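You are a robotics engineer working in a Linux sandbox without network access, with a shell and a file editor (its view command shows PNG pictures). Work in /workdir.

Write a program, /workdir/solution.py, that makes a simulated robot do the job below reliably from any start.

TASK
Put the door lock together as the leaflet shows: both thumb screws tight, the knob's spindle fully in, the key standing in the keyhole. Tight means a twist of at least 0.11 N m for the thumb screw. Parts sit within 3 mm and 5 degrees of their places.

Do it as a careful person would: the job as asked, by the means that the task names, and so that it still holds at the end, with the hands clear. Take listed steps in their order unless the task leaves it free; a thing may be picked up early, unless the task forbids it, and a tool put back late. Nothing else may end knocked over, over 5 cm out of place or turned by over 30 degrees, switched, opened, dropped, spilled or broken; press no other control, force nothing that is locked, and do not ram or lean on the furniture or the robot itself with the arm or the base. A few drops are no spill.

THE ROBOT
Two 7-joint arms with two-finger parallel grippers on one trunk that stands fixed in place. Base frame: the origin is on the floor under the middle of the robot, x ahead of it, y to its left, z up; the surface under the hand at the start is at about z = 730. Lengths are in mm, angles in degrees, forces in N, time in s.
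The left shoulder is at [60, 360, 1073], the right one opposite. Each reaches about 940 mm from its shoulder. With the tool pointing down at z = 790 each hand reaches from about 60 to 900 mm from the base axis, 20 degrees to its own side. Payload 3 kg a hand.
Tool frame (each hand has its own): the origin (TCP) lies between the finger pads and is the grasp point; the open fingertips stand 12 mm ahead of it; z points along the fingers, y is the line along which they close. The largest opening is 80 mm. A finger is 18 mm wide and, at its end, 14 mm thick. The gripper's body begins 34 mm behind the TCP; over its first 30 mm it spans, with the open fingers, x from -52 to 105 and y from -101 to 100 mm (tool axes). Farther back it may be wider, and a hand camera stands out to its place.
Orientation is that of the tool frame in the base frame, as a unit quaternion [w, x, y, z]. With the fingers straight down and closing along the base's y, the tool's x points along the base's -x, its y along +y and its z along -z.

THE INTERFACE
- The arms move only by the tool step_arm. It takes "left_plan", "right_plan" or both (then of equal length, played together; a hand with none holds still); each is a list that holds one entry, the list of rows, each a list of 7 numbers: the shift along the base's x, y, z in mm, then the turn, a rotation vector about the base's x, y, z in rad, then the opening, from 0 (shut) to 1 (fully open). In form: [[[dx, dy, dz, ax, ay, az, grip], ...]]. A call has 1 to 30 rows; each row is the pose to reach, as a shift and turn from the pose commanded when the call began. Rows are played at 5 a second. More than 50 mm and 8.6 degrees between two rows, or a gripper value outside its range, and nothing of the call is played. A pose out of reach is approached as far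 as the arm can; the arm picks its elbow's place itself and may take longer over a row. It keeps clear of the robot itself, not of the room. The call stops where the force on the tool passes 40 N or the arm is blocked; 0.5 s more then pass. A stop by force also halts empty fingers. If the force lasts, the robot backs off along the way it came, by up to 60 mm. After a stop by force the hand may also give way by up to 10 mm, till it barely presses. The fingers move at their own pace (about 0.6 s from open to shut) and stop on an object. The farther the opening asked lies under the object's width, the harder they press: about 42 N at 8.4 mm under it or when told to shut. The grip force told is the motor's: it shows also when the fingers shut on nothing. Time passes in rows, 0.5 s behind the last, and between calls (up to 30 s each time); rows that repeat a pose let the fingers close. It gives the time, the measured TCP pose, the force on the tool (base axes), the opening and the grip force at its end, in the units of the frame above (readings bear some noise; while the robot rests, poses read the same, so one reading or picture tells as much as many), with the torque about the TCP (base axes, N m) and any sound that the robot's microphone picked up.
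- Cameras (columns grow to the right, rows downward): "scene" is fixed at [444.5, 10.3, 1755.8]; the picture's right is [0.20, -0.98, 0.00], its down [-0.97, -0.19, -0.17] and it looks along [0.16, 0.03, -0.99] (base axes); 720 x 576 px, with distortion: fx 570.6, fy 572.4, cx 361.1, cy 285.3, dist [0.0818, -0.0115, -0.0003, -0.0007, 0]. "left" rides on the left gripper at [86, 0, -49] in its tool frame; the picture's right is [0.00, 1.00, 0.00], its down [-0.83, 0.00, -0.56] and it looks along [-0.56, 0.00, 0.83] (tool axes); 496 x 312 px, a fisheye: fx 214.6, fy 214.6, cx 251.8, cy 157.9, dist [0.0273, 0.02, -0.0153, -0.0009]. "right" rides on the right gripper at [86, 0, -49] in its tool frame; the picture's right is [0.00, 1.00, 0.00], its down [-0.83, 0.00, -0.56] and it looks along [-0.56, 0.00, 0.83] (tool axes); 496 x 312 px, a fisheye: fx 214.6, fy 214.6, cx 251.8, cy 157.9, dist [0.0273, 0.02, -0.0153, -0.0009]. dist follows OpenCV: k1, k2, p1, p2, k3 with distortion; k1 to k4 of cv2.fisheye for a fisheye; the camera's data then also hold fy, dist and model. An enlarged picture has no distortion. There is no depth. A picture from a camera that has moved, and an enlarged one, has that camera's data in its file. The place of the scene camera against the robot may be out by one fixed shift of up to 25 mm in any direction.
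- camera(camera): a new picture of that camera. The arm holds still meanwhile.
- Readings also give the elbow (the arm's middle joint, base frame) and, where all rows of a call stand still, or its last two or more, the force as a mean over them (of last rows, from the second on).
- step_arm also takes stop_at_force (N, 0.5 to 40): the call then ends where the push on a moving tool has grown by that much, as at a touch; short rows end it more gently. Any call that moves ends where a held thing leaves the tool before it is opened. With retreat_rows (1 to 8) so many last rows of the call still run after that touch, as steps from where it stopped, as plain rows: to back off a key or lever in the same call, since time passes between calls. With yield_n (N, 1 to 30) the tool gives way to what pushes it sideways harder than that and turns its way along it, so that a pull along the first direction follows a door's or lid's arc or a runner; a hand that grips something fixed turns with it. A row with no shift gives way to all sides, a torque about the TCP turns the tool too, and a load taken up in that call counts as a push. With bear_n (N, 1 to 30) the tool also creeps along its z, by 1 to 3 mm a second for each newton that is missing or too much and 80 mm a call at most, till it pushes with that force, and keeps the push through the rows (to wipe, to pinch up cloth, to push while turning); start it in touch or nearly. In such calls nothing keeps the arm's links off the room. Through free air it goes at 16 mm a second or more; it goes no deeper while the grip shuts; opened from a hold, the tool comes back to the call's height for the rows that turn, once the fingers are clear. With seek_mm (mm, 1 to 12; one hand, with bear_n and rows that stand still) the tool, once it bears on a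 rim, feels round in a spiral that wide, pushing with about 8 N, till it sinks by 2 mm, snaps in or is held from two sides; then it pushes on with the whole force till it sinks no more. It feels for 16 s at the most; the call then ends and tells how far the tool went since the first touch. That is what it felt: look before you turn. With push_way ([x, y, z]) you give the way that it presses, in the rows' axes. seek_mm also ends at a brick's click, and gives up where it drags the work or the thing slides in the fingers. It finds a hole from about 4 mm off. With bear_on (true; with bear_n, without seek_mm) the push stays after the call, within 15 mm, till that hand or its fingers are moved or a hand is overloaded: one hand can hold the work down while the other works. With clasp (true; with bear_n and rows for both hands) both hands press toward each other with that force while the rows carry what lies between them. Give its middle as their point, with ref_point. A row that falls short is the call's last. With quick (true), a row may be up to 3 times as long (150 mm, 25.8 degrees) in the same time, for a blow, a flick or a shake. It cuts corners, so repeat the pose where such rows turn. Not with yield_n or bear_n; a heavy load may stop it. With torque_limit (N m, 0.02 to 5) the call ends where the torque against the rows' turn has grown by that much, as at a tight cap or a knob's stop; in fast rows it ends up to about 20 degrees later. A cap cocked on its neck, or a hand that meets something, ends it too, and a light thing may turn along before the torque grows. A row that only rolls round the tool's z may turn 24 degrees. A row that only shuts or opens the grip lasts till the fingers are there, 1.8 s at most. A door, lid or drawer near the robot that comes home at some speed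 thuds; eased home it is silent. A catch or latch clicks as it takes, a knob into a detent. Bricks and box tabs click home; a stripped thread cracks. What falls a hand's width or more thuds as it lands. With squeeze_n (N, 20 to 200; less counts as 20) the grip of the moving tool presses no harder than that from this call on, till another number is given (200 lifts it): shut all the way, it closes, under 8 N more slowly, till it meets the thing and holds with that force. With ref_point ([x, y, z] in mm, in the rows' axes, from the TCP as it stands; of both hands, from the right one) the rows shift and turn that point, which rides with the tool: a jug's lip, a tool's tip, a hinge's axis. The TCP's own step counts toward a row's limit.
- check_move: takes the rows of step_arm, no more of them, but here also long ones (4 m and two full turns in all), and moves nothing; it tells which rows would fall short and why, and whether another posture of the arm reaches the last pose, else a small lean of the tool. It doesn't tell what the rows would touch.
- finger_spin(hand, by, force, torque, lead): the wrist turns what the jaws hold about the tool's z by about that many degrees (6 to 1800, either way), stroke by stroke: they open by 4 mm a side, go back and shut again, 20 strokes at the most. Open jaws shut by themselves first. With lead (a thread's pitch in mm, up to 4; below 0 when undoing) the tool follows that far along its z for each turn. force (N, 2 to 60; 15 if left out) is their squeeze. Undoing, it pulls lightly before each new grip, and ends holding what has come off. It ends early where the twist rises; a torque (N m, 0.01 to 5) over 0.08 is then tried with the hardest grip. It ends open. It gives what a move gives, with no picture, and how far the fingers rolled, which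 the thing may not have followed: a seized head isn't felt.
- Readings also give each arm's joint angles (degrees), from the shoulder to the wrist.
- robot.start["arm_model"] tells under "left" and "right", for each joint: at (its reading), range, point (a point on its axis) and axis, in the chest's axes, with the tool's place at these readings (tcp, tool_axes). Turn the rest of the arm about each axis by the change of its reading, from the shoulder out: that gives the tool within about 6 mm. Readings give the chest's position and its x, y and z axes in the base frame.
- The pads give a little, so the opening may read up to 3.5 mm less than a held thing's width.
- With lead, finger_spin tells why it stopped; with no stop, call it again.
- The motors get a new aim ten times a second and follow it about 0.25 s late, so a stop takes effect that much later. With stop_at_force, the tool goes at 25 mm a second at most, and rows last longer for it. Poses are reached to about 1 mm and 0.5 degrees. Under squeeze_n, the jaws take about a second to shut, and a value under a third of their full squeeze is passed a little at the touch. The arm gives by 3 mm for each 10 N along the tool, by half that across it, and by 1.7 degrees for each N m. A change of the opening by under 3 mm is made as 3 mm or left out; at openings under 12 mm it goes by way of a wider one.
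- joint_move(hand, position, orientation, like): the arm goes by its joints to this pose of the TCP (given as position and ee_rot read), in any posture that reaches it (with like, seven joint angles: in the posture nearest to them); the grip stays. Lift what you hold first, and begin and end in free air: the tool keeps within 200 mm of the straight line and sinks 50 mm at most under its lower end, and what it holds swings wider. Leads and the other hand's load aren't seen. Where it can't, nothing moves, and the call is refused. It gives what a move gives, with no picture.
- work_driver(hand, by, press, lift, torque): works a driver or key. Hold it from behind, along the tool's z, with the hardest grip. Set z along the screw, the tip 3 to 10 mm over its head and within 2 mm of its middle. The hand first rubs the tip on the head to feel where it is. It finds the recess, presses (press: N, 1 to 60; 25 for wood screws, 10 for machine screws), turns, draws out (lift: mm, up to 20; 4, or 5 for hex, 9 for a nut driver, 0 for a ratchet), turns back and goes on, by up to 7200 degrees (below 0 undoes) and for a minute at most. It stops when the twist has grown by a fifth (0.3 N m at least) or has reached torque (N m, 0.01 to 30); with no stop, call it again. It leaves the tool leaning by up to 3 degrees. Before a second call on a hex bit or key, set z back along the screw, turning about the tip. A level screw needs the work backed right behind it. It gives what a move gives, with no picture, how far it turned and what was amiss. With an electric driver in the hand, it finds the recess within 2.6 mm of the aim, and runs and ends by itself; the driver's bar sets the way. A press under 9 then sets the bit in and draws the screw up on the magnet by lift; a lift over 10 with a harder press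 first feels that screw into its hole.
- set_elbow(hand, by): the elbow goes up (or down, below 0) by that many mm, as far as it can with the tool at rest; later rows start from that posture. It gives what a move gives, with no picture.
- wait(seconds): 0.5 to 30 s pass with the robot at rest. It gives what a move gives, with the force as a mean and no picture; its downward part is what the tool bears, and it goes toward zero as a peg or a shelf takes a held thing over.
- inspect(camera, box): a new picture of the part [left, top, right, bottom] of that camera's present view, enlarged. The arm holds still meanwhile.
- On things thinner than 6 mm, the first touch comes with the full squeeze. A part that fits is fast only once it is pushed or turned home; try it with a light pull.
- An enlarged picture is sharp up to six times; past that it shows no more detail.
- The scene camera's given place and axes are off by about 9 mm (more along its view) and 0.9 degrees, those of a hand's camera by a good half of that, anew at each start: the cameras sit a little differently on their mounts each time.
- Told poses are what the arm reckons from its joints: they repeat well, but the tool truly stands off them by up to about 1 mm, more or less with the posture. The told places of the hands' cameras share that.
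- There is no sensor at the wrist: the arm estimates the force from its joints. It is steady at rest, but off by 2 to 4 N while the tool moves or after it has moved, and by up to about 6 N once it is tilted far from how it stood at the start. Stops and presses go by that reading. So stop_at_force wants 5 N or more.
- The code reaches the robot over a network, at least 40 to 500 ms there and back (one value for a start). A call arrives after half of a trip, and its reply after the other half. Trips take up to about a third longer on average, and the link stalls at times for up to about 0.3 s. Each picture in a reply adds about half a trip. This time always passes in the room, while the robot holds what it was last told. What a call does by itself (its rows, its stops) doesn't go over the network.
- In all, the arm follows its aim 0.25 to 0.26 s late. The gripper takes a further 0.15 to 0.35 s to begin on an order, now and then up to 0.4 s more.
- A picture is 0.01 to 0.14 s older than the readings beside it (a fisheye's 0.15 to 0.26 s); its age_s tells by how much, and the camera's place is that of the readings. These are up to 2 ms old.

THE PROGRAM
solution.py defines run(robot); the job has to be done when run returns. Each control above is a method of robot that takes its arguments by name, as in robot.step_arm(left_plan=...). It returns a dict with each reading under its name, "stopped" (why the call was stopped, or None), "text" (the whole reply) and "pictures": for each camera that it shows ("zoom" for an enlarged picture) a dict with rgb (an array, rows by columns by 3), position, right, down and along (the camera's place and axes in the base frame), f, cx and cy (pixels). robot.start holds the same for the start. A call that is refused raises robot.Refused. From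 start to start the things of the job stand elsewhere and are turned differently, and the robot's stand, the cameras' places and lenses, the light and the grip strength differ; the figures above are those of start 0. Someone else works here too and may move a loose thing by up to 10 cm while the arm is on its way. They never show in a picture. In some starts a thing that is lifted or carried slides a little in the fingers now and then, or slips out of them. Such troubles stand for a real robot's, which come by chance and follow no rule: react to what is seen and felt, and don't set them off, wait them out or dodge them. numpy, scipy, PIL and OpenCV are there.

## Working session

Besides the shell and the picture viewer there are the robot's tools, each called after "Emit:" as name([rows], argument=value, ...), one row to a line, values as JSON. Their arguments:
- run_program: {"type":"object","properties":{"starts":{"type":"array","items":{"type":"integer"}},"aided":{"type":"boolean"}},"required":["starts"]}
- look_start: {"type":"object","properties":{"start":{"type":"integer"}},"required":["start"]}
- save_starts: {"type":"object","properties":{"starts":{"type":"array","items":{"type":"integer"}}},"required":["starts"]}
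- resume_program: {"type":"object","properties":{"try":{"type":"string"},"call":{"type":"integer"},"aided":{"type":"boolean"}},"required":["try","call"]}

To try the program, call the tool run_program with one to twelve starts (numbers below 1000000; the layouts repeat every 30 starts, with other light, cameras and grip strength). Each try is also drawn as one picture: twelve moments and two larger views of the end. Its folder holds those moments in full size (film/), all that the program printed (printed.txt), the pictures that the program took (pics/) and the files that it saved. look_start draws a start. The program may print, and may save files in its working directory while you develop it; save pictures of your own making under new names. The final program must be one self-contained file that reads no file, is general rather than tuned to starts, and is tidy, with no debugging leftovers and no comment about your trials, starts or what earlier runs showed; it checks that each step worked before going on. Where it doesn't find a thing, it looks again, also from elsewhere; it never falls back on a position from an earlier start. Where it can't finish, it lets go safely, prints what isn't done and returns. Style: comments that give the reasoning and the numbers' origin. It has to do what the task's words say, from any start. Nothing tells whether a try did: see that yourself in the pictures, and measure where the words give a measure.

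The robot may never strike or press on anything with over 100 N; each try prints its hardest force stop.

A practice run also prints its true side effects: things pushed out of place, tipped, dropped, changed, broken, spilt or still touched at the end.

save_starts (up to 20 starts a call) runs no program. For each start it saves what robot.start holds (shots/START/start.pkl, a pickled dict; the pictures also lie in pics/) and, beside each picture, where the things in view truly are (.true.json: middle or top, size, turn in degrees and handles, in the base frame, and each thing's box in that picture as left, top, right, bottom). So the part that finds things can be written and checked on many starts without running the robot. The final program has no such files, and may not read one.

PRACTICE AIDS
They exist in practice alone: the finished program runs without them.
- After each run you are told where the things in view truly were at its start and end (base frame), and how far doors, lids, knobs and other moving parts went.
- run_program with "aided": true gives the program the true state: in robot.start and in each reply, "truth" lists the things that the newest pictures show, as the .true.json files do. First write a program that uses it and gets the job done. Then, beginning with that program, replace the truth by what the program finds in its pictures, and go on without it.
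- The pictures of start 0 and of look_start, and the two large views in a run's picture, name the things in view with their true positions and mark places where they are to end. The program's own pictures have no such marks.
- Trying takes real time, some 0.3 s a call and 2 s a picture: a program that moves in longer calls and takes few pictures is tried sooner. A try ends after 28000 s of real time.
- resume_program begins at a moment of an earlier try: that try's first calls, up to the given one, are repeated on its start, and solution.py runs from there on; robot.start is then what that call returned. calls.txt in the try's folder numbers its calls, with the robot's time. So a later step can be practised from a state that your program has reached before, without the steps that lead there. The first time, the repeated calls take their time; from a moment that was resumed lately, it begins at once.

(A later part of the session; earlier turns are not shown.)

```bash
cd /workdir; cat dev/p3_models.py dev/p4_arm.py
```

```text
# ----------------------------------------------------------------------------
# The lock's parts, as measured in close pictures (to about 0.1 mm). Each has
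# its origin on its underside and its axes along the case's when it is in place.
# ----------------------------------------------------------------------------

FLOOR, RIM = 2.7, 20.5  # top of the case's floor and of its walls
PIVOT, SPRING_PIN, HUB, KEYHOLE = (-18, -13), (12, 12), (-36.05, 15.05), (8, -33)
BOSSES = (60.1, 10.55), (-60.1, -37.05)
GUIDE_PINS = (-8, 16.6), (-15, 34.5), (-15, 47.7), (-33.5, 31.6), (-58.7, 41.1)


def stadium(r, x, y0, y1):
    a = np.linspace(0, np.pi, 9)
    return np.r_[np.c_[x + r * np.cos(a), y1 + r * np.sin(a)], np.c_[x - r * np.cos(a), y0 - r * np.sin(a)]]


def keyhole(x, y):
    a = np.linspace(-2.55, 2.55, 13)
    return np.r_[np.c_[x - 3.8 * np.sin(a), y + 3.8 * np.cos(a)], [(x - 2.1, y - 13.2), (x + 2.1, y - 13.2)]]


CASE = Shape(grey=[
    prism([(76, -55), (76, -27.7), (73.2, -27.7), (73.2, -52.2), (-73.2, -52.2), (-73.2, 52.2), (73.2, 52.2),
           (73.2, 45.8), (76, 45.8), (76, 55), (-76, 55), (-76, -55)], 0, RIM),
    box(73.2, 76, 1.7, 22.4, 0, RIM), box(-74, 76, -53, 53, 0, FLOOR),
    *(lathe([(5.5, FLOOR), (5.5, 20.35)], *at, bore=2.5) for at in BOSSES),
    *(lathe([(2.6, FLOOR), (2.6, 21.25), (1.6, 24.25)], *at, n=14) for at in (PIVOT, SPRING_PIN)),
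    *(lathe([(2, FLOOR), (2, 10.8), (1, 13.8)], *at, n=14) for at in GUIDE_PINS),
    lathe([(11.8, FLOOR), (11.8, 6.15)], *HUB, bore=9.55, n=24),
    lathe([(5.35, FLOOR), (5.35, 5.75)], *KEYHOLE, bore=3.7)])

DEAD_BOLT = Shape(
    brass=[box(22.2, 60, -13.7, 13.7, 0, 14.8), box(38, 44.1, -18, -13.7, 0, 11.9)],
    grey=[prism(rect(-58, 22.2, -10, 10), 0, 2.85, rect(-49.4, -32, -3.3, 3.3)),
          lathe([(2.4, 2.85), (2.4, 11.55), (1.4, 14.55)], n=14)])

LEVER = Shape(brass=[prism(
    [(-6.9, 5.9), (30.3, 10.9), (60, 10.9), (60, -10.9), (36, -10.9), (24, -4.9), (12.2, -7.4), (-6.9, -4.9)],
    0, 2.85, circle(3.2, n=16),
    [(42.5, -3.35), (50.5, -3.35), (50.5, -6.6), (55.25, -6.6), (55.25, 6.6), (50.5, 6.6), (50.5, 3.35), (42.5, 3.35)])])

LATCH_BOLT = Shape(
    brass=[placed(pose(roll=90), prism([(0, 0), (36.2, 0), (36.2, 2.3), (25.1, 14.4), (0, 14.4)], -11, 11)),
           box(14.9, 19.8, -14.9, -11, 0, 11.5)],
    grey=[prism([(-108, 10.9), (-108, -6.7), (-101.3, -6.7), (-101.3, 3.3), (0, 3.3), (0, 10.9)], 0, 8.6)])

FOLLOWER = Shape(brass=[
    prism(circle(8.9, n=24), 0, 16.7, rect(-4.67, 4.67, -4.67, 4.67)),
    placed(pose(yaw=23.2), prism(np.r_[stadium(2.5, 0, 0, 18.3)[:9], [(-2.5, 7.9), (2.5, 7.9)]], 4.25, 10))])

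SPRING = Shape(grey=[
    lathe([(5.75, 0.5), (5.75, 14.1)], bore=4.1),
    rod((-3.4, -4.7, 1.5), (-23.65, 0.7, 1.5), 0.85), rod((5.7, 3, 2.9), (37.8, 16, 2.9), 0.85)])

COVER = Shape(
    brass=[prism(rect(-73, 73, -51.9, 51.9), 3, 3.05, rect(-72.25, 72.25, -51.15, 51.15)),
           lathe([(16.1, 3), (16.1, 3.7), (13, 5.27), (12.6, 5.3), (12.6, 11.4), (11.6, 13.8)], *HUB, bore=6.4, n=24),
           prism(stadium(7.5, 8, -43, -32.1), 3, 3.25, keyhole(*KEYHOLE))],
    grey=[prism(rect(-75.8, 75.8, -54.8, 54.8), 0, 3, *(circle(3.25, *at, 14) for at in (PIVOT, SPRING_PIN)),
                *(circle(3, *at, 14) for at in BOSSES))])

SCREW = Shape(brass=[lathe([(1.5, 0), (2.25, 1), (2.25, 9)], n=14), lathe([(5.6, 9), (8.05, 11), (8.05, 18.55), (7.07, 20)])])

SPINDLE = Shape(grey=[box(-3.8, 3.8, -3.8, 3.8, 0, 27.8)])
KNOB = Shape(
    brass=[lathe([(11, 27.9), (11, 30.9), (8.9, 32.9), (8.9, 41.9), (18.3, 46.4), (22.7, 53.4), (23, 58.5),
                  (21, 64.8), (15, 70.4), (7, 73), (2, 73.6)], n=24)],
    grey=[box(-3.8, 3.8, -3.8, 3.8, 0, 27.9)])

KEY = Shape(grey=[
    lathe([(2.3, 0), (2.97, 0.7), (2.97, 41.4), (4.7, 43.4), (2.97, 45.45), (2.97, 50.5)], n=14),
    box(-1.36, 1.36, -11.95, -2.5, 5.5, 15.25),
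    placed(pose(z=62.3, pitch=90), prism(circle(13.25), -2, 2, circle(8.2)))])

# What else stands on the table.
LEVER_HOLDER = Shape(wood=[box(-85, 85, -45, 45, 0, 8), *(box(x - 4, x + 4, -33, 30, 8, 20) for x in (-55, 0, 55))])
COVER_HOLDER = Shape(wood=[box(-60, 60, -40, 40, 0, 6), *(box(x - 4, x + 4, -35, 35, 6, 18) for x in (-45, 45))])
SCREW_HOLDER = Shape(wood=[prism(rect(-100, 100, -30, 30), 0, 36, circle(6.5, 75), keyhole(15, 0))])
# Kept free about the case: the palm swings 105 mm around each screw that it turns.
WORKPLACE = Shape(grey=[lathe([(112, 0), (112, 9)], *at) for at in (*BOSSES, (0, 0))])
SOMETHING = Shape(grey=[lathe([(45, 0), (45, 25)])])  # felt, but not seen
LEAFLET = Shape(grey=[placed(pose(roll=90), prism([(0, 0), (193, 0), (96, 265)], -210, 210))])


# ----------------------------------------------------------------------------
# The arms.
# ----------------------------------------------------------------------------

DOWN = pose(pitch=180)  # fingers down, the camera on the robot's side
OPEN, TIP = 80.0, 12.0  # the widest opening; how far the fingertips stand ahead of the TCP
# The finger at +y as its own camera sees it, from the pad's face: pad, tip and shank.
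FINGER = [loft([(rect(-8.85, 8.85, 0, 9.5), -5.05), (rect(-7.9, 7.9, 0, 9.75), 10.95)]),
          loft([(rect(-8.85, 8.85, 9.5, 14.45), -5.05), (rect(-7.9, 7.9, 9.75, 14.65), 10.95)]),
          loft([(rect(-10.8, 10.8, 17.2, 25.1), -22.1), (rect(-8.35, 8.35, 7.05, 15.85), -5.05)])]
# What a finger hides, with a millimetre to spare.
FINGER_SHADE = Shape(grey=[loft([(rect(-12, 12, 10, 27), -40), (rect(-12, 12, 10, 27), -22),
                                 (rect(-10, 10, 4, 17), -6.2)]), box(-9.7, 9.7, -0.3, 15.5, -6.2, 11.8)])
PALM_SOLID = box(-15, 15, -100, 100, -45, -34.1)
PALM = Shape(grey=[PALM_SOLID])


def cloud(spacing, *levels):
    """Points throughout the solid through these (x0, x1, y0, y1, z) levels."""
    points = []
    for a, b in zip(levels, levels[1:]):
        for x0, x1, y0, y1, z in np.linspace(a, b, int(abs(a[4] - b[4]) / spacing / 2) + 2):
            x, y = np.meshgrid(*(np.linspace(lo, hi, int((hi - lo) / spacing) + 2) for lo, hi in ((x0, x1), (y0, y1))))
            points.append(np.c_[x.ravel(), y.ravel(), np.full(x.size, z)])
    return np.vstack(points)


# For keeping clear of things: a finger, and the palm, plug, camera and wrist behind it.
FINGER_POINTS = cloud(2.4, (-9, 9, 0, 14.6, TIP), (-9, 9, 0, 15.9, -5), (-11, 11, 12, 26, -22))
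HAND_POINTS = np.vstack([cloud(9, (-16, 16, -104, 104, -34), (-32, 32, -104, 104, -70), (-32, 32, -104, 104, -100)),
                         cloud(9, (-54, -30, -22, 22, -42), (-54, -30, -22, 22, -88)),
                         cloud(9, (73, 116, -18, 18, -47), (30, 116, -18, 18, -88)),
                         cloud(18, (-50, 50, -50, 50, -100), (-70, 70, -70, 70, -170), (-70, 70, -70, 70, -260))])


class Trouble(Exception):
    """A step did not go as planned."""


def hand_at(point, heading, lean=0.0):
    """Fingers down at that point, turned to heading; a lean about the closing line lifts the camera's side."""
    return pose(*point, heading, 180 + lean)


def raised(T, by):
    return pose(z=by) @ T


def finger_poses(width):
    return pose(y=width / 2), pose(yaw=180) @ pose(y=width / 2)


def finger_points(width):
    return np.vstack([apply(T, FINGER_POINTS) for T in finger_poses(width)])


def lean_and_heading(T):
    """A tool's orientation as a turn about the vertical followed by the shortest tilt (a rotation vector)."""
    axis = np.cross([0, 0, -1], T[:3, 2])
    tilt = axis / (norm(axis) + 1e-12) * (180 - tilt_of(T))
    return tilt, yaw_of(nudge(np.r_[0, 0, 0, -tilt]) @ T @ DOWN)


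class Arm:
    def __init__(self, robot, name):
        self.robot, self.name, self.side = robot, name, 1 if name == "left" else -1
        self.lens = robot.start["pictures"][name]
        model = robot.start["arm_model"][name]
        self.shoulder = np.add(robot.start["chest position"], model["point"][0])
        self.roll_middle = -self.side * abs(np.mean(model["range"][6]))
        self.mounting = np.eye(4)  # the camera's true place against the told one
        self.wood = None  # the table's hues in this camera
        self.bias = np.zeros(3)  # from the told TCP to the one that the pictures tell, which is steadier
        self.opening = OPEN  # as asked; width is what the fingers read
        self.load, self.hold = None, None  # the thing in the fingers, and its pose in the tool frame
        self.gripped = 0.0  # the width at which they took it
        self.read(robot.start)

    def read(self, reply):
        w, x, y, z = reply[self.name + "_ee_rot"]
        self.T = pose(*(reply[self.name + "_position"] + self.bias))
        self.T[:3, :3] = Rotation.from_quat([x, y, z, w]).as_matrix()
        self.width = reply[self.name + "_grip_width"]
        self.force = np.array(reply[self.name + "_contact_force"], float)
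        self.reply = reply
        if self.load:
            self.load.T = self.T @ self.hold

    def call(self, control, **arguments):
        try:
            self.read(getattr(self.robot, control)(**arguments))
        except self.robot.Refused as refusal:
            raise Trouble(f"the robot refused a move ({refusal})") from None

    def grab(self, thing, hold):
        self.load, self.hold, self.gripped = thing, hold, self.width

    def holds(self):
        """Empty fingers go on to shut."""
        return self.load is not None and self.width > max(0.15, self.gripped - 6)

    def roll(self, T):
        """How far from the middle of its range the last joint stands for that pose."""
        azimuth = math.degrees(math.atan2(*(T[:3, 3] - self.shoulder)[1::-1]))
        return wrap(lean_and_heading(T)[1] - azimuth - self.roll_middle), azimuth

    def spare(self, T):
        """By how many mm or degrees the pose is within reach. By the arm's model, the wrist lies
        207 mm behind the TCP and 88 mm beside the tool's axis, at most 719 mm from the shoulder."""
        offset = T[:3, 3] - 207 * T[:3, 2] - self.shoulder
        along = offset @ T[:3, 2]
        return min(719 - math.hypot(norm(offset - along * T[:3, 2]) - 88, along), 156 - abs(self.roll(T)[0]))

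    def within_reach(self, T):
        """T, drawn toward the shoulder by up to 60 mm if it lies too far out."""
        inward = (self.shoulder - T[:3, 3])[:2]
        options = (pose(*by * inward / norm(inward)) @ T for by in range(0, 61, 2))
        return next((option for option in options if self.spare(option) > 0), T)

    def outline(self):
        """Points of the hand and of its load, in the tool frame."""
        points = [HAND_POINTS, finger_points(self.width)[::3], finger_points(max(self.width, self.opening))[::3]]
        return np.vstack(points + ([apply(self.hold, self.load.kind.skin)] if self.load else []))

    def between(self, A, B, step=45.0):
        """Poses from A (left out) to B, at most step mm apart, turning the way that the last joint can."""
        (tilt_a, heading), (tilt_b, _) = lean_and_heading(A), lean_and_heading(B)
        turn = sum(self.roll(B)) - sum(self.roll(A))
        # A row may turn 8.6 degrees for its 50 mm; the first and last rows are halves, to ease in and out.
        length = max(norm(B[:3, 3] - A[:3, 3]), 5.6 * (abs(turn) + norm(tilt_b - tilt_a)))
        count = max(1, math.ceil(length / step))
        shares = np.r_[np.arange(0.5, count) / count, 1] if count > 1 else [1]
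        return [nudge(np.r_[A[:3, 3] + s * (B[:3, 3] - A[:3, 3]), tilt_a + s * (tilt_b - tilt_a)])
                @ hand_at((0, 0, 0), heading + s * turn) for s in shares]

    def play(self, poses, **options):
        """Runs through the poses; tells why it stopped early, if it did."""
        origin, poses = self.T, list(poses)
        while poses:
            rows = []
            while poses and len(rows) < 30 and not (rows and norm(rows[-1][3:6]) > 2.8):
                last = poses.pop(0)
                turn = Rotation.from_matrix(last[:3, :3] @ origin[:3, :3].T).as_rotvec()
                rows.append([float(v) for v in (*(last[:3, 3] - origin[:3, 3]), *turn, self.opening / OPEN)])
            self.call("step_arm", **{self.name + "_plan": [rows]}, **options)
            if self.reply["stopped"]:
                return self.reply["stopped"]
            origin = last
        return None

    def go(self, *goals, step=45.0, **options):
        """Straight from goal to goal, with a row of rest at each, so that no corner is cut."""
        poses, start = [], self.T
        for goal in goals:
            if gap(start, goal, FINGER_POINTS[::50]) > 0.3:
                poses += self.between(start, goal, step) + [goal]
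                start = goal
        return self.play(poses, **options)

    def reach(self, *goals, step=45.0):
        """As go, where nothing should be in the way."""
        stopped = self.go(*goals, step=step)
        if stopped or gap(self.T, goals[-1], FINGER_POINTS) > 4:
            raise Trouble(f"the {self.name} hand did not get where it was sent ({stopped})")

    def open_to(self, width):
        self.opening = min(width, OPEN)
        self.play([self.T] * 2)

    def window(self, middle, half):
        """An enlarged picture, given by its middle and half its width on the plane 1 ahead of the camera."""
        along = np.linspace(-0.8, 0.8, 5)
        sides = np.array([np.c_[np.full(5, end), along][:, ::order] for end in (-1, 1) for order in (1, -1)])
        rays = middle + half * sides
        radius = np.linalg.norm(rays, axis=2, keepdims=True) + 1e-9
        angle, lens = np.arctan(radius), self.lens
        bent = angle * (1 + sum(k * angle ** (2 * n + 2) for n, k in enumerate(lens["dist"])))
        uv = np.clip(rays / radius * bent * [lens["f"], lens["fy"]] + [lens["cx"], lens["cy"]], 0, lens["rgb"].shape[1::-1])
        # The fisheye bends the square's sides; the box to ask for is the one that lies inside them.
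        box = [uv[0, :, 0].max(), uv[1, :, 1].max(), uv[2, :, 0].min(), uv[3, :, 1].min()]
        view = View(self.robot.inspect(camera=self.name, box=[int(round(v)) for v in box])["pictures"]["zoom"], self)
        self.bias += 0.3 * (view.tool[:3, 3] - self.T[:3, 3])
        self.T = view.tool
        view.blockers = [(PALM, self.T), *((FINGER_SHADE, self.T @ T) for T in finger_poses(self.width))]
        if self.load:
            self.load.T = self.T @ self.hold
        return view

    def look(self, points, widest=0.46):
        """Enlarged pictures of these points of the room: as many as it takes to keep them fine.
        Under a half width of 0.19 a picture gets no sharper."""
        local = apply(inv(self.T @ MOUNT @ self.mounting), points)
        rays = np.clip(local[:, :2] / np.maximum(local[:, 2:], 10), (-1.5, -0.85), (1.5, 0.85))
        low, size = rays.min(0) - 0.03, np.ptp(rays, axis=0) + 0.06
        counts = np.ceil(size / (2 * widest))
        tiles, shares = np.unique((rays - low) // (size / counts), axis=0, return_counts=True)
        return [self.window(np.clip(low + (tile + 0.5) * size / counts, (-1.2, -0.7), (1.2, 0.7)), max(*size / counts / 2, 0.19))
                for tile in tiles[shares > 0.04 * len(rays)]]

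    def own_view(self, view):
        """The view with the tool frame for its room."""
        own = copy.copy(view)
        own.told, own.blockers = MOUNT, [(shape, inv(view.tool) @ T) for shape, T in view.blockers]
        return own
```

```bash
cd /workdir; cat dev/p5_plan.py
```

```text
# ----------------------------------------------------------------------------
# Planning: where the hand has room, and how each part can be taken.
# ----------------------------------------------------------------------------


class Grasp:
    """A tool pose in the part's frame, the width that it closes on, and how much it is disliked."""

    def __init__(self, T, width, cost=0.0):
        self.T, self.width, self.cost, self.leans = T, width, cost, tilt_of(T) < 175


def pinches(spots, headings, leans=(0, 15, 30, 42, -15, -27)):
    """Grasps at spots (x, y, height of the fingertips, width, cost) for headings (degrees, cost).
    Leaning gains reach; the plug limits it to about 42 degrees, the camera to 27 the other way."""
    grasps = []
    for (x, y, tips, width, cost), (heading, extra), lean in itertools.product(spots, headings, leans):
        pad = hand_at((0, 0, 0), heading, lean) @ pose(z=-5)
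        height = tips + TIP * math.cos(math.radians(lean)) + 9 * abs(math.sin(math.radians(lean)))
        grasps.append(Grasp(hand_at((x + pad[0, 3], y + pad[1, 3], height), heading, lean), width,
                            cost + extra + (lean != 0) * 3 + abs(lean) / 10))
    return grasps


class Kind:
    """A sort of thing. keys are the points that have to meet their places when it goes in,
    drops the heights over its seat at which it may be let go, turns the yaws that leave it the same.
    axis is where the upright cylinder stands by which it is held: the pads' grooves pull that straight."""

    def __init__(self, name, shape, grasps=(), keys=((0, 0, 0),), drops=(0,), turns=(0,), axis=None):
        self.name, self.shape, self.keys, self.drops, self.turns = name, shape, np.array(keys, float), drops, turns
        self.axis = axis
        self.grasps = sorted(grasps, key=lambda grasp: grasp.cost)
        count = np.int32(np.linalg.norm(shape.edges[:, 1] - shape.edges[:, 0], axis=1) / 4) + 2
        skin = np.vstack([np.linspace(a, b, n) for (a, b), n in zip(shape.edges, count)])
        self.skin = skin[np.unique(np.rint(skin / 2), axis=0, return_index=True)[1]]


ALONG = (0, 0), (180, 1)  # closing across a long part, best with the camera over its tail
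AROUND = [(heading, 0) for heading in range(0, 360, 15)]
KINDS = {kind.name: kind for kind in [
    Kind("case", CASE, pinches([(x, y, 7, 2.8, abs(x) / 20) for x in (0, 20, -20) for y in (-53.6, 53.6)],
                               [(0, 0), (180, 0)]), keys=CASE.points[::40]),
    # In the case only the bolts' noses can be reached; their heads serve for setting them elsewhere.
    Kind("dead bolt", DEAD_BOLT, pinches([(58.5, 0, 2, 27.4, 0), (60, 0, 2, 27.4, 1), (27, 0, 4.5, 27.4, 2),
                                          (-15, 0, 1.2, 20, 9)], ALONG), keys=[(-46, 0, 0), (46, 0, 0)]),
    Kind("lever", LEVER, pinches([(47, 0, -1.2, 21.8, 0), (52, 0, -1.2, 21.8, 1), (47, 0, 0.9, 21.8, 6)], ALONG),
         keys=[(0, 0, 0), (46, 0, 0)], drops=(0.5, 2.5)),
    Kind("latch bolt", LATCH_BOLT, pinches([(34.5, 0, 1.5, 22, 0), (36, 0, 1.5, 22, 2), (4, 0, 2, 22, 2),
                                            (-40, 7.1, 1.5, 7.6, 5)], ALONG), keys=[(-67, 7, 0), (22, 0, 0)]),
    Kind("follower", FOLLOWER, pinches([(0, 0, 5, 17.8, 0), (0, 0, 9.8, 17.8, 1), (0, 0, 12.3, 17.8, 2)], AROUND),
         keys=[(0, -3, 0), (0, 3, 0)], drops=(0, 1.5), axis=(0, 0)),
    Kind("spring", SPRING, pinches([(0, 0, 5, 11.5, 0), (0, 0, 7.5, 11.5, 1), (0, 0, 9.5, 11.5, 2)], AROUND),
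         keys=[(-4, 0, 0), (4, 0, 0)], drops=(0.5, 2, 4), axis=(0, 0)),
    # The rose is 39 mm from the cover's middle; closing along that line (at 67 degrees) bears the weight best.
    Kind("cover", COVER, pinches([(*HUB, 6.3, 25.2, 0)], [(67 + turn + off, abs(off) / 10 + extra) for turn, extra in ((180, 0), (0, 1))
                                                          for off in range(-45, 46, 15)]),
         keys=[(*at, 0) for at in (*BOSSES, PIVOT, SPRING_PIN)], axis=HUB),
    Kind("thumb screw", SCREW, pinches([(0, 0, 11, 16.1, 0)], AROUND, [0]), turns=range(0, 360, 30),
         axis=(0, 0)),
    Kind("knob", KNOB, [Grasp(hand_at((0, 0, 57), heading, lean) @ pose(z=-3.3), 46.2, (lean != 0) * 3 + abs(lean) / 10)
                        for heading, _ in AROUND for lean in (0, 15, 30, 42, -15, -25, -32, -40)],
         keys=[(-2, 0, 0), (2, 0, 0)], turns=range(0, 360, 90)),
    Kind("key", KEY, pinches([(0, 0, 53, 4, 0)], [(90, 0), (-90, 0)]), keys=[(0, 0, 0), (0, -8, 5)]),
    Kind("lever holder", LEVER_HOLDER), Kind("cover holder", COVER_HOLDER), Kind("screw holder", SCREW_HOLDER),
    Kind("leaflet", LEAFLET), Kind("workplace", WORKPLACE), Kind("something", SOMETHING)]}
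LOOSE = "dead bolt", "latch bolt", "follower", "spring", "cover", "knob"  # parts that may be set aside


class Thing:
    def __init__(self, name, T):
        self.name, self.kind, self.shape, self.T = name, KINDS[name], KINDS[name].shape, T
        self.seat = None  # its pose in the case's frame, once it is in
        self.cell = 0.5 if self.shape.radius < 100 else 2.0
        self.mapped, self.first, self.maps = None, None, {}

    @property
    def middle(self):
        return apply(self.T, self.shape.middle)

    @property
    def points(self):
        return apply(self.T, self.kind.skin)

    def depth(self, points, margin):
        """How far the points would have to rise to pass over this thing grown sideways by margin."""
        if self.mapped is not self.T and (self.mapped is None or gap(self.mapped, self.T, self.kind.skin) > 0.2):
            self.first, heights, _ = self.shape.relief(self.T, self.cell, border=22)
            self.mapped, self.maps = self.T, {0: heights}
        if margin not in self.maps:
            disc = cv2.getStructuringElement(cv2.MORPH_ELLIPSE, (2 * math.ceil(margin / self.cell) + 1,) * 2)
            self.maps[margin] = cv2.dilate(self.maps[0], disc)
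        heights = self.maps[margin]
        i, j = (np.rint(points[:, :2] / self.cell).astype(int) - self.first).T
        over = (i >= 0) & (j >= 0) & (i < heights.shape[1]) & (j < heights.shape[0])
        return (heights[j[over], i[over]] - points[over, 2]).max(initial=-1e3)


class Move:
    """One arm takes a thing by a grasp, opened to opening, and lets go of it at goal (drop mm above it)."""

    def __init__(self, cost, arm, grasp, opening, goal=None, drop=0):
        self.cost, self.arm, self.grasp, self.opening, self.goal, self.drop = cost, arm, grasp, opening, goal, drop


class Bench:
    """The table and what is known to be on it."""

    def __init__(self, arms, table):
        self.arms, self.table, self.things = arms, table, []
        self.outline = None  # of the table top
        self.reserved = None  # room in which nothing is to be set down

    def all(self, name):
        return [thing for thing in self.things if thing.name == name]

    def near(self, points, within, skip=()):
        low, high = points[:, :2].min(0), points[:, :2].max(0)
        return [thing for thing in self.things if thing not in skip and
                norm(thing.middle[:2] - np.clip(thing.middle[:2], low, high)) < thing.shape.radius + within]

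    def depth(self, points, margin, skip=()):
        """How far the points would have to rise to clear the table and, by margin, all things but skip."""
        return max([self.table - points[:, 2].min()] +
                   [thing.depth(points, margin) for thing in self.near(points, margin, skip)])

    def inset(self, points):
        """How far the points lie inside the table's edge."""
        hull = cv2.convexHull(np.float32(points[:, :2]))[:, 0]
        return min(cv2.pointPolygonTest(self.outline, (float(x), float(y)), True) for x, y in hull)

    def room(self, T, width, skip, gaps):
        """(cost, opening) for a hand that comes straight down to T around skip, or None if there is no room.
        gaps are the spaces beside each pad to try; tight ones go with small margins and cost more."""
        if tilt_of(T) < 130:
            return None
        body = apply(T, HAND_POINTS)
        for cost, side, margin in zip((0, 1.5, 4), gaps, (4, 2, 1)):
            if (self.depth(apply(T, finger_points(width + 2 * side)), margin, skip) < -0.75
                    and self.depth(body, 2 + 3 * margin, skip) < -1 - margin):
                return cost, width + 2 * side
        return None

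    @staticmethod
    def strain(arm, T):
        """The cost of working near the end of the reach (infinite beyond it)."""
        spare = min(arm.spare(T), arm.spare(raised(T, 40)))
        return max(0.0, 15 - spare) / 2 if spare > 1 else math.inf

    def usable(self, thing):
        """The grasps whose fingers meet the thing, as it lies, at the meant faces only."""
        return [grasp for grasp in thing.kind.grasps if tilt_of(thing.T @ grasp.T) >= 130 and thing.depth(
            apply(thing.T @ grasp.T, np.r_[finger_points(grasp.width + 1.6), HAND_POINTS]), 0) < 0]

    def takes(self, thing, T, grasps, count=None):
        """Ways to take thing where it lies at T, the best first."""
        moves = []
        for grasp in grasps:
            strains = [self.strain(arm, T @ grasp.T) for arm in self.arms]
            room = min(strains) < math.inf and self.room(T @ grasp.T, grasp.width, [thing], (4.5, 3, 2))
            if room:
                moves += [Move(grasp.cost + room[0] + strain, arm, grasp, room[1])
                          for arm, strain in zip(self.arms, strains) if strain < math.inf]
                if count and len(moves) >= count:
                    break
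        return sorted(moves, key=lambda move: move.cost)

    def release(self, arm, thing, grasp, goal, drops, gone=()):
        """(cost, drop) of letting go of thing at goal, or None."""
        options = []
        for drop in drops:
            T = raised(goal, drop) @ grasp.T
            strain = self.strain(arm, T)
            room = strain < math.inf and self.room(T, grasp.width, [thing, *gone], (1.5, 1.2, 1))
            if room:
                options.append((strain + room[0] + 0.6 * drop, drop))
        return min(options, default=None)

    def cheapest(self, thing, takes, goals, drops, gone=()):
        """The best Move that ends at one of the goals, or None."""
        best = None
        for take in takes:
            for goal in goals:
                if best and take.cost >= best.cost:
                    return best
                release = self.release(take.arm, thing, take.grasp, goal, drops, gone)
                if release and (not best or take.cost + release[0] < best.cost):
                    best = Move(take.cost + release[0], take.arm, take.grasp, take.opening, goal, release[1])
        return best

    def free_places(self, thing, rest, around):
        """Poses of thing, lying as rest says, with 12 mm of bare table about it; those near around first."""
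        lying = pose(*-apply(rest, thing.shape.middle)[:2]) @ rest
        low, high = self.outline.reshape(-1, 2).min(0), self.outline.reshape(-1, 2).max(0)
        spots = np.mgrid[low[0]:high[0]:30, low[1]:high[1]:30].reshape(2, -1).T
        for x, y in spots[np.argsort(np.linalg.norm(spots - around[:2], axis=1))]:
            centre = np.array([[x, y, self.table + 1]])
            if self.inset(centre) > 25 and self.depth(centre, 20, [thing]) < 0 and min(
                    norm((centre[0] - arm.shoulder)[:2]) for arm in self.arms) < 830:
                for yaw in range(0, 360, 45):
                    T = pose(x, y, self.table, yaw) @ lying
                    points = apply(raised(T, 1), thing.kind.skin)
                    shadow = points * [1, 1, 0] + [0, 0, self.table + 1]
                    if (self.inset(points) > 15 and self.depth(shadow, 12, [thing]) < 0
                            and not self.covers(thing, T) and not (self.reserved and self.reserved.depth(shadow, 0) > 0)):
                        yield T

    def covers(self, thing, T, others=None):
        """Whether the outline of thing at T goes around the middle of another."""
        hull = cv2.convexHull(np.float32(apply(T, thing.kind.skin)[:, :2]))
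        return any(cv2.pointPolygonTest(hull, tuple(map(float, other.middle[:2])), False) > 0
                   for other in others or self.things if other is not thing)

    def detour(self, thing, takes, around, onward):
        """The best Move to a free place on the table. onward(T) tells the cost of going on from there."""
        rests = [np.eye(4)] if tilt_of(thing.T) < 25 else [np.eye(4), pose(z=-self.table) @ thing.T]
        best = None
        for rest in rests:
            found = 0
            for T in itertools.islice(self.free_places(thing, rest, around), 400):
                later = onward(T) + norm(T[:2, 3] - around[:2]) / 100
                if later < (best.cost if best else math.inf):
                    move = self.cheapest(thing, takes[:16], [T], (0.5, 2.5))
                    if move and (not best or move.cost + later < best.cost):
                        best, move.cost = move, move.cost + later
                found += best is not None
                if found > 40:
                    break
        return best

    def route(self, thing, seats, takes=None):
        """(move, whether it ends at one of the seats): the way there, or else to a place for a better hold."""
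        grasps = [grasp for grasp in thing.kind.grasps if not (grasp.leans and thing.kind.axis)]
        takes = self.takes(thing, thing.T, self.usable(thing)) if takes is None else takes
        direct = self.cheapest(thing, [take for take in takes if not (take.grasp.leans and thing.kind.axis)],
                               seats, thing.kind.drops)
        if (direct and direct.cost < 9) or thing.name in ("thumb screw", "key"):
            return direct, True
        endings = []
        for grasp, arm in itertools.product(grasps, self.arms):
            ending = len(endings) < 24 and self.cheapest(thing, [Move(grasp.cost, arm, grasp, 0)], seats, thing.kind.drops)
            endings += [ending] if ending else []
        endings.sort(key=lambda ending: ending.cost)

        def onward(T):
            least = math.inf
            for ending in endings:
                cost = ending.cost + self.strain(ending.arm, T @ ending.grasp.T)
                room = cost < least and self.room(T @ ending.grasp.T, ending.grasp.width, [thing], (4.5, 3, 2))
                least = min(least, cost + room[0]) if room else least
            return least

        detour = self.detour(thing, takes, (thing.middle + seats[0][:3, 3]) / 2, onward) if endings else None
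        if detour and (not direct or detour.cost - takes[0].cost + 5 < direct.cost):
            return detour, False
        return direct, True

    def workplace(self, case):
        """(pose, loose things in the way) for the case: in both arms' reach, with room for the hand about it."""
        floor = cloud(12, (-80, 104, -59, 66, 1), (-80, 104, -59, 66, 1.1))  # the case, and fingers at the noses
        grips = np.array([(*at, 30) for at in (*BOSSES, HUB, KEYHOLE, (87, -13), (87, 34))])
        others = [thing for thing in self.things if thing is not case and thing.seat is None]
        # The palm passes 48 mm over the table and reaches 116 mm from the TCP.
        tall = [(thing, thing.points[thing.points[:, 2] > self.table + 48][::3, :2]) for thing in others]
        places = [case.T] + [pose(x, y, self.table, yaw) for x in range(540, 740, 12)
                             for y in range(-180, 181, 15) for yaw in range(0, 360, 30)]
        ranked = []
        for T in places:
            spare = min(798 - np.linalg.norm(apply(T, grips)[:, :2] - arm.shoulder[:2], axis=1).max() for arm in self.arms)
            if spare > 0:
                ranked.append((max(0, 30 - spare) / 3 + (T is not case.T) * (4 + norm(T[:2, 3] - case.T[:2, 3]) / 100), T))
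        best, takes = (math.inf, None, []), self.takes(case, case.T, case.kind.grasps)[:10]
        for cost, T in sorted(ranked, key=lambda entry: entry[0]):
            if cost >= best[0]:
                break
            cost += max(0, 20 - self.inset(apply(T, floor[:, :] * [0.95, 0.9, 1]))) ** 2 / 20
            apart = {thing: cdist(apply(T, grips)[:, :2], top).min(1) for thing, top in tall if len(top)}
            cramped = {thing: max(0, 135 - d.min()) / 4 if d[:2].min() > 112 else math.inf for thing, d in apart.items()}
            cost += sum(value for thing, value in cramped.items() if thing.name != "knob")
            if cost < best[0]:
                blocking = [thing for thing in self.near(apply(T, floor), 10, [case])
                            if thing in others and thing.depth(apply(T, floor), 8) > 0]
                blocking += [thing for thing, value in cramped.items() if thing.name == "knob" and value > 3]
                cost += sum(8 if thing.name in LOOSE else math.inf for thing in set(blocking))
                if cost < best[0] and (T is case.T or self.cheapest(case, takes, [T], [0], blocking)):
                    best = cost, T, list(dict.fromkeys(blocking))
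        return best[1:]
```

```bash
cd /workdir; cat dev/p6_find.py
```

```text
# ----------------------------------------------------------------------------
# Getting about, and finding things on the table.
# ----------------------------------------------------------------------------

SURE = 0.42  # a fit with less support than this is not trusted
LEVEL = (2, 2, 0.7, 0.3, 0.3, 2)  # how far off a level thing may be where a chart puts it
ASKEW = (3, 3, 5, 6, 6, 2.5)  # and one that may lean on another
# The knob on its side rests on its dome and on the spindle's end.
KNOB_LYING = pose(z=23.1, pitch=70.5) @ pose(z=-57)
# How each thing usually lies: (pose over the table, how far off that may be).
USUAL = {"lever": [(pose(z=20), LEVEL)], "thumb screw": [(pose(z=27), LEVEL)], "key": [(pose(z=6), LEVEL)],
         "cover": [(pose(z=12), ASKEW), (pose(), LEVEL)], "knob": [(pose(), LEVEL), (KNOB_LYING, ASKEW)]}
# The holders' places for their parts.
SLOTS = {"screw holder": [("thumb screw", pose(-75, 0, 27)), ("thumb screw", pose(-30, 0, 27)), ("key", pose(15, 0, 6))],
         "lever holder": [("lever", pose(x, -30.3, 20, 90)) for x in (-55, 0, 55)]}
AREA = 480, 1000, -680, 680  # the part of the room that the hands reach


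def tumbled(kind):
    """The ways in which a thing can come to rest: on a face of its hull that lies under its middle."""
    hull, middle, downs = ConvexHull(kind.shape.points), kind.skin.mean(0), [np.array([0, 0, -1])]
    depths = -(hull.equations @ np.r_[middle, 1])
    for k in np.argsort(depths):
        down = hull.equations[k, :3]
        if (hull.equations @ np.r_[middle + depths[k] * down, 1]).max() < 0.3:
            if len(kind.turns) > 1:
                down = np.array([math.hypot(*down[:2]), 0, down[2]])
            if max(down @ other for other in downs) < 0.9:
                downs.append(down)
                T = np.eye(4)
                T[:3, :3] = Rotation.align_vectors([[0, 0, -1]], [down])[0].as_matrix()
                yield raised(T, -apply(T, kind.shape.points)[:, 2].min())


def fill(chart, points, margin, value):
    """Allows or forbids the chart's cells within margin of the points' hull."""
    mask = np.zeros(chart.allowed.shape, np.uint8)
    hull = cv2.convexHull(np.int32(np.rint((points[:, :2] - chart.origin) / chart.CELL)))
    cv2.fillConvexPoly(mask, hull, 1)
    if margin:
        cv2.polylines(mask, [hull], True, int(margin > 0), 2 * round(abs(margin) / chart.CELL))
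    chart.allowed[mask > 0] = value


def table_outline(chart):
    """The hull of the large patches of wood."""
    wood = chart.level(2)[-1, chart.PAD:-chart.PAD, chart.PAD:-chart.PAD]
    wood = cv2.morphologyEx(np.uint8(cv2.blur(np.float32(wood), (5, 5)) > 70), cv2.MORPH_OPEN, np.ones((9, 9)))
    patches = cv2.findContours(cv2.morphologyEx(wood, cv2.MORPH_CLOSE, np.ones((3, 3))), cv2.RETR_EXTERNAL,
                               cv2.CHAIN_APPROX_SIMPLE)[0]
    largest = max(map(cv2.contourArea, patches))
    cells = np.vstack([patch for patch in patches if cv2.contourArea(patch) > 0.3 * largest])
    return cv2.convexHull(np.float32(cells * chart.CELL + chart.origin))


def find_leaflet(chart, outline):
    """The leaflet stands at the back and faces the robot; its foot is all that is needed."""
    chart.allowed[:] = False
    fill(chart, outline[:, 0], 0, True)
    chart.allowed[:, :chart.size[0] // 2] = False
    foot = Shape(grey=[placed(pose(roll=90), prism([(0, 0), (11, 0), (11, 30)], -210, 210))])
    T = chart.candidates(foot, pose(), 1, 3, (-45, 45))[0][1]
    return measure(LEAFLET, T, chart.views, (3, 10, 0.1, 0.1, 0.1, 1), frame=T).T


def mounting_from(arm, pads, cases, table):
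    """The camera's mounting, and the case's pose, that explain these (view, fit) pairs best.
    The fingers, whose place in the tool is known, fix its shift; the case, which has to
    stay where it is when seen from all sides, fixes its turn."""
    old, case = arm.mounting, cases[0][1].T if cases else np.eye(4)
    # No fit is taken for better than the arm's own reckoning: 0.15 mm between postures.
    sights = [(view, fit, frame, np.linalg.cholesky(np.linalg.inv(
        np.linalg.inv(fit.information + 1e-3 * np.eye(6)) + np.diag(np.repeat(floor, 3) ** 2))).T)
        for group, frame, floor in ((pads, MOUNT, (0.05, 0.03)), (cases, pose(*apply(case, CASE.middle)), (0.15, 0.05)))
        for view, fit in group]

    def lying(x):
        return pose(*case[:2, 3], table) @ nudge(x[6:]) @ pose(yaw=yaw_of(case))

    def misfit(x):
        rows = [x / [4, 4, 7, 0.35, 0.35, 0.35, 50, 50, 2, 0.15, 0.15, 20]]
        for view, fit, frame, root in sights:
            seen = view.told @ old @ inv(view.told @ nudge(x[:6])) @ (np.eye(4) if frame is MOUNT else lying(x))
            rows.append(root @ twist(inv(frame) @ seen @ inv(fit.T) @ frame))
        return np.concatenate(rows)

    x = least_squares(misfit, np.r_[twist(old), np.zeros(6)], loss="soft_l1").x
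    return nudge(x[:6]), lying(x)


class Motion:
    """Moves one hand at a time over what stands on the table."""

    def __init__(self, robot):
        self.robot = robot
        self.arms = [Arm(robot, "left"), Arm(robot, "right")]
        self.bench = Bench(self.arms, 730.0)

    def park(self, arm):
        """Out of the other arm's way and out of its pictures."""
        goal = hand_at((470, arm.side * 480, 1060), -arm.side * 60)
        if gap(arm.T, goal, FINGER_POINTS) > 10:
            self.travel(arm, goal)

    def use(self, arm):
        for other in self.arms:
            if other is not arm:
                self.park(other)

    def travel(self, arm, goal, opening=None):
        """Up, across and down to goal. A load stays low, so that it would not fall far."""
        points, skip = arm.outline(), [arm.load]
        height = max(T[2, 3] + self.bench.depth(apply(T, points), 20, skip) + 15
                     for T in [arm.T, *arm.between(arm.T, goal, 15)])
        start, end = (arm.within_reach(raised(T, max(0, height - T[2, 3]))) for T in (arm.T, goal))
        arm.opening = opening or arm.opening
        arm.reach(start, end, goal, step=30 if arm.load else 45)


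class Sight(Motion):
    """Finds out where things are."""

    def __init__(self, robot):
        super().__init__(robot)
        self.case = None

    def occluders(self, points, skip):
        return [(other.shape, other.T) for other in self.bench.near(points, 90, [skip])]

    def locate(self, thing, views, spread, tries=2):
        """Measures a thing anew; tells whether the views showed it."""
        fit = measure(thing.shape, thing.T, views, spread, self.occluders(thing.points, thing), tries=tries)
        if fit.support > SURE:
            self.settle(thing, fit.T)
        return fit.support > SURE

    def lock(self):
        """What shows of the lock: the case, till the cover is on."""
        return next((cover for cover in self.bench.all("cover") if cover.seat is not None), self.case)

    def settle(self, thing, T):
        """Notes a thing's pose. What has been put together moves as one."""
        thing.T = T
        if thing is self.lock():
            self.case.T = T if thing is self.case else T @ inv(thing.seat)
            for part in self.bench.things:
                if part.seat is not None:
                    part.T = self.case.T @ part.seat

    def stands(self, arm, point, headings, distance):
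        """For each heading (from the way that the arm points) a free pose whose camera has the point before it."""
        azimuth = arm.roll(pose(*point) @ DOWN)[1]
        for heading in headings:
            # From straight above if the reach allows; else more and more from the side.
            for lean, row, far in ((23, -0.2, 1), (34, 0, 1), (0, -0.2, 1), (0, 0.1, 1.15), (-18, 0.1, 1.3), (-25, 0.1, 1.7)):
                T = hand_at((0, 0, 0), azimuth + heading, lean)
                T = pose(*(point - apply(T @ MOUNT, far * distance * np.array([0, row, 1])))) @ T
                # 100 mm over the table is above the key, the tallest part.
                if (arm.spare(T) > 5 and T[2, 3] > self.bench.table + 100
                        and self.bench.depth(apply(T, arm.outline()), 25) < -15):
                    yield T
                    break

    def nearer_arm(self, point):
        return min(self.arms, key=lambda arm: norm(point - arm.shoulder))

    def close_views(self, points, count=1, distance=200, arm=None, widest=0.7):
        """Pictures of these points from count sides."""
        middle = (points.min(0) + points.max(0)) / 2
        arm, views = arm or self.nearer_arm(middle), []
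        self.use(arm)
        headings = -arm.side * np.array([0, 180, 90, -90, 135, 45])
        for T in itertools.islice(self.stands(arm, middle, headings, distance), count):
            self.travel(arm, T, OPEN)
            views += arm.look(points, widest)
        return views

    def survey(self, arm, x=650):
        """The arm's half of the table from two stands 400 mm above it, the camera looking straight down."""
        self.use(arm)
        views, T = [], hand_at((0, 0, 0), 180, 34.2)
        for y in (420, 140):
            self.travel(arm, pose(*(np.array([x, arm.side * y, self.bench.table + 400]) - apply(T, MOUNT[:3, 3]))) @ T, OPEN)
            views += [arm.window(np.array(middle), 0.33) for middle in itertools.product((-0.3, 0.3), (-0.5, 0.1))]
        arm.wood = np.median(np.vstack([hues(view.tone[::8, ::8]).reshape(-1, 2) for view in views]), 0)
        return views

    def see_fingers(self, arm):
        """A first calibration of the camera on the hand's own fingers; gives the views and their fits."""
        self.travel(arm, hand_at((600, arm.side * 430, 1000), 0))
        shots = []
        for width in (20, 50, 80):
            arm.open_to(width)
            view = arm.own_view(arm.look(apply(arm.T, np.r_[finger_points(width + 8), [(15, 0, -36)]]), 2)[0])
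            view.blockers = []
            solids = [placed(T, solid) for T in finger_poses(arm.width) for solid in FINGER]
            shots.append((view, Shape(grey=[*solids, PALM_SOLID])))
        for spread in ((3.5, 3.5, 7, 0.3, 0.3, 0.3), (1, 1, 1.5, 0.3, 0.3, 0.3)):
            pads = [(view, measure(shape, np.eye(4), [view], spread, frame=MOUNT)) for view, shape in shots]
            arm.mounting = mounting_from(arm, pads, [], 0)[0]
        return shots

    def calibrate(self, arm, shots):
        """Completes the camera's calibration on the case, seen from three sides."""
        views = self.close_views(self.case.points, 3, 215, arm)
        for spread in ((3, 3, 2, 0.5, 0.5, 1.5), (0.8, 0.8, 0.8, 0.4, 0.4, 0.5)):
            pads = [(view, measure(shape, np.eye(4), [view], (1, 1, 1.5, 0.3, 0.3, 0.3), frame=MOUNT)) for view, shape in shots]
            cases = [(view, measure(CASE, self.case.T, [view], spread, tries=3)) for view in views]
            cases = [(view, fit) for view, fit in cases if fit.support > SURE]
            if not cases:
                return False
            arm.mounting, self.case.T = mounting_from(arm, pads, cases, self.bench.table)
        return len(cases) > 1

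    def open_chart(self, views, area=AREA, skip=None):
        """A chart in which the table's free parts are allowed."""
        chart = Chart(views, self.bench.table, area)
        self.mask(chart, skip)
        return chart

    def mask(self, chart, skip=None, only=None):
        chart.allowed[:] = False
        fill(chart, self.bench.outline[:, 0], 4, True)
        for thing in self.bench.things:
            if thing is not skip and (only is None or thing.name in only):
                fill(chart, thing.points, 0, False)

    def sightings(self, chart, name, rests, count, thing=None):
        """(score, pose, spread) of the likeliest places of a thing, the best first. The score adds
        the match in the chart to the share of its edges that the pictures themselves show."""
        shape, found = KINDS[name].shape, []
        for rest, spread in rests:
            rolls = tilt_of(rest) < 5 and name in ("thumb screw", "knob")
            for match, T in chart.candidates(shape, rest, count, 3 if spread is ASKEW else 1, (0, 1 if rolls else 360)):
                others = self.occluders(apply(T, shape.points), thing)
                fit = measure(shape, T, chart.views, spread, others)
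                if spread is ASKEW:
                    fit = measure(shape, fit.T, chart.views, np.multiply(spread, 0.4), others)
                found.append((match + fit.support, fit.T, spread))
        return sorted(found, key=lambda entry: -entry[0])

    def confirm(self, name, sightings, thing=None, sides=1):
        """The pose of that sighting which a close look bears out best, or None."""
        shape, best = KINDS[name].shape, Fit(None, SURE + 0.12, None, 0)
        twins = [other for other in self.bench.all(name) if other is not thing]
        sightings = [entry for entry in sightings if entry[0] > 0.65 and all(
            norm(apply(entry[1], shape.middle) - other.middle) > 6 for other in twins)]
        for _, T, spread in sightings[:4]:
            if best.support < 0.68:
                points = apply(T, shape.points)
                views = self.close_views(np.r_[points - 12, points + 12], sides)
                others = self.occluders(points, thing)
                fit = measure(shape, T, views, np.multiply(spread, 0.7), others, tries=3)
                if spread is ASKEW:
                    fit = measure(shape, fit.T, views, np.multiply(spread, 0.3), others)
                if name in ("follower", "spring"):
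                    fit = best_yaw(shape, fit.T, views, others)
                best = max(best, fit, key=lambda entry: entry.support)
        return best.T

    def add(self, name, T):
        self.bench.things.append(Thing(name, T))
        return self.bench.things[-1]

    def find_holder(self, chart, name):
        """Wood on wood shows poorly, so a holder is told by the parts that it carries."""
        part, slots = SLOTS[name][0][0], [T for kind, T in SLOTS[name] if kind != "key"]
        shape, holder = KINDS[part].shape, KINDS[name].shape
        if part == "lever":
            guesses = [T @ inv(slot) for _, T, _ in self.sightings(chart, part, USUAL[part], 4)[:2] for slot in slots]
        else:
            guesses = [T @ pose(yaw=turn) for _, T, _ in self.sightings(chart, name, [(pose(), LEVEL)], 3) for turn in (0, 180)]
        scored = []
        for T in guesses:
            fit = measure(holder, T, chart.views, (2, 2, 0.3, 0.1, 0.1, 1), [(shape, T @ slot) for slot in slots])
            fits = [measure(shape, fit.T @ slot, chart.views, LEVEL, [(holder, fit.T)]) for slot in slots]
            scored.append((fit.support + 2 * np.mean([f.support for f in fits]), fit.T, [f.T for f in fits]))
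        _, T, poses = max(scored, key=lambda entry: entry[0])
        self.add(name, T)
        for (kind, slot), found in itertools.zip_longest(SLOTS[name], poses):
            self.add(kind, T @ slot if found is None else found)

    def find_cover_holder(self, chart):
        """It may lie mostly under the cover. What the cover hides then speaks neither for nor against a place."""
        cover = self.bench.all("cover")[0]
        chart.allowed[:] = False
        fill(chart, cover.points, 8, True)
        hidden = np.pad(chart.allowed, chart.PAD)
        self.mask(chart)
        for maps in (chart.level(height) for height in range(2, 20, 4)):
            maps[:, hidden] = maps[:, np.pad(chart.allowed, chart.PAD)].mean(1)[:, None]
        self.mask(chart, cover)
        # Only the holder can keep all of the cover off the table.
        if cover.points[:, 2].min() > self.bench.table + 12:
            chart.allowed[:] = False
            fill(chart, cover.middle[None], 60, True)
        fits = [measure(COVER_HOLDER, T, chart.views, LEVEL, self.occluders(apply(T, COVER_HOLDER.points), None))
                for _, T in chart.candidates(COVER_HOLDER, pose(), 12)]
        self.add("cover holder", max(fits, key=lambda fit: (fit.support - 0.2) * math.sqrt(fit.count)).T)

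    def find_case(self, views):
        chart = Chart(views, self.bench.table, AREA)
        self.bench.things, self.bench.outline = [], table_outline(chart)
        self.add("leaflet", find_leaflet(chart, self.bench.outline))
        # Till the cameras are calibrated, their pictures do not agree; so each is searched alone.
        found = [entry for arm in self.arms for entry in self.sightings(
            self.open_chart([view for view in views if view.arm is arm]), "case", [(pose(), LEVEL)], 2)]
        return [T for _, T, _ in sorted(found, key=lambda entry: -entry[0])]

    def find_parts(self, views):
        """All things but the case, the large and plain ones first, so that they are not taken for small ones."""
        chart = self.open_chart(views)
        self.add("cover", self.sightings(chart, "cover", USUAL["cover"], 3)[0][1])
        for name in SLOTS:
            self.mask(chart)
            self.find_holder(chart, name)
        for name in ("knob", "dead bolt", "latch bolt", "follower", "spring"):
            # A bolt may lie half under the cover.
            self.mask(chart, self.bench.all("cover")[0] if "bolt" in name else None)
            T = self.confirm(name, self.sightings(chart, name, USUAL.get(name, [(pose(), LEVEL)]), 5))
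            if T is not None:
                self.add(name, T)
        self.find_cover_holder(chart)

    def overview(self, point):
        """A chart's worth of pictures of the 170 mm around point, from two sides."""
        ring = np.c_[circle(170, *point[:2]), np.full(20, self.bench.table)]
        area = np.c_[np.mgrid[-3:4, -3:4].reshape(2, -1).T * 55 + point[:2], np.full(49, self.bench.table)]
        views = self.close_views(np.r_[ring, area], 2, 330, widest=0.36)
        return views, (point[0] - 180, point[0] + 180, point[1] - 180, point[1] + 180)

    def search(self, name, thing=None):
        """Looks for a thing that was not found, or has been moved or dropped: near its last place, then all over
        the table from other stands than at first; on the bare table, then on top of other things."""
        free = [*USUAL.get(name, []), *([(pose(), LEVEL)] if name not in ("cover", "knob") else [])]
        if name not in ("case", "cover", "knob"):
            free += [(rest, ASKEW) for rest in tumbled(KINDS[name])]
        for near in (True, False) if thing else (False,):
            views, area = self.overview(thing.middle) if near else (
                [view for arm in self.arms for view in self.survey(arm, 700)], AREA)
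            chart = self.open_chart(views, area, thing)
            T = self.confirm(name, self.sightings(chart, name, free, 3, thing), thing, 2)
            if T is None and name != "case":
                self.mask(chart, only=["leaflet"])
                perched = [(raised(rest, height), ASKEW) for rest, _ in free if rest[2, 3] < 6 or tilt_of(rest) > 5
                           for height in (9, 23)]
                T = self.confirm(name, self.sightings(chart, name, free + perched, 2, thing), thing, 2)
            if T is not None:
                return T
        return None
```

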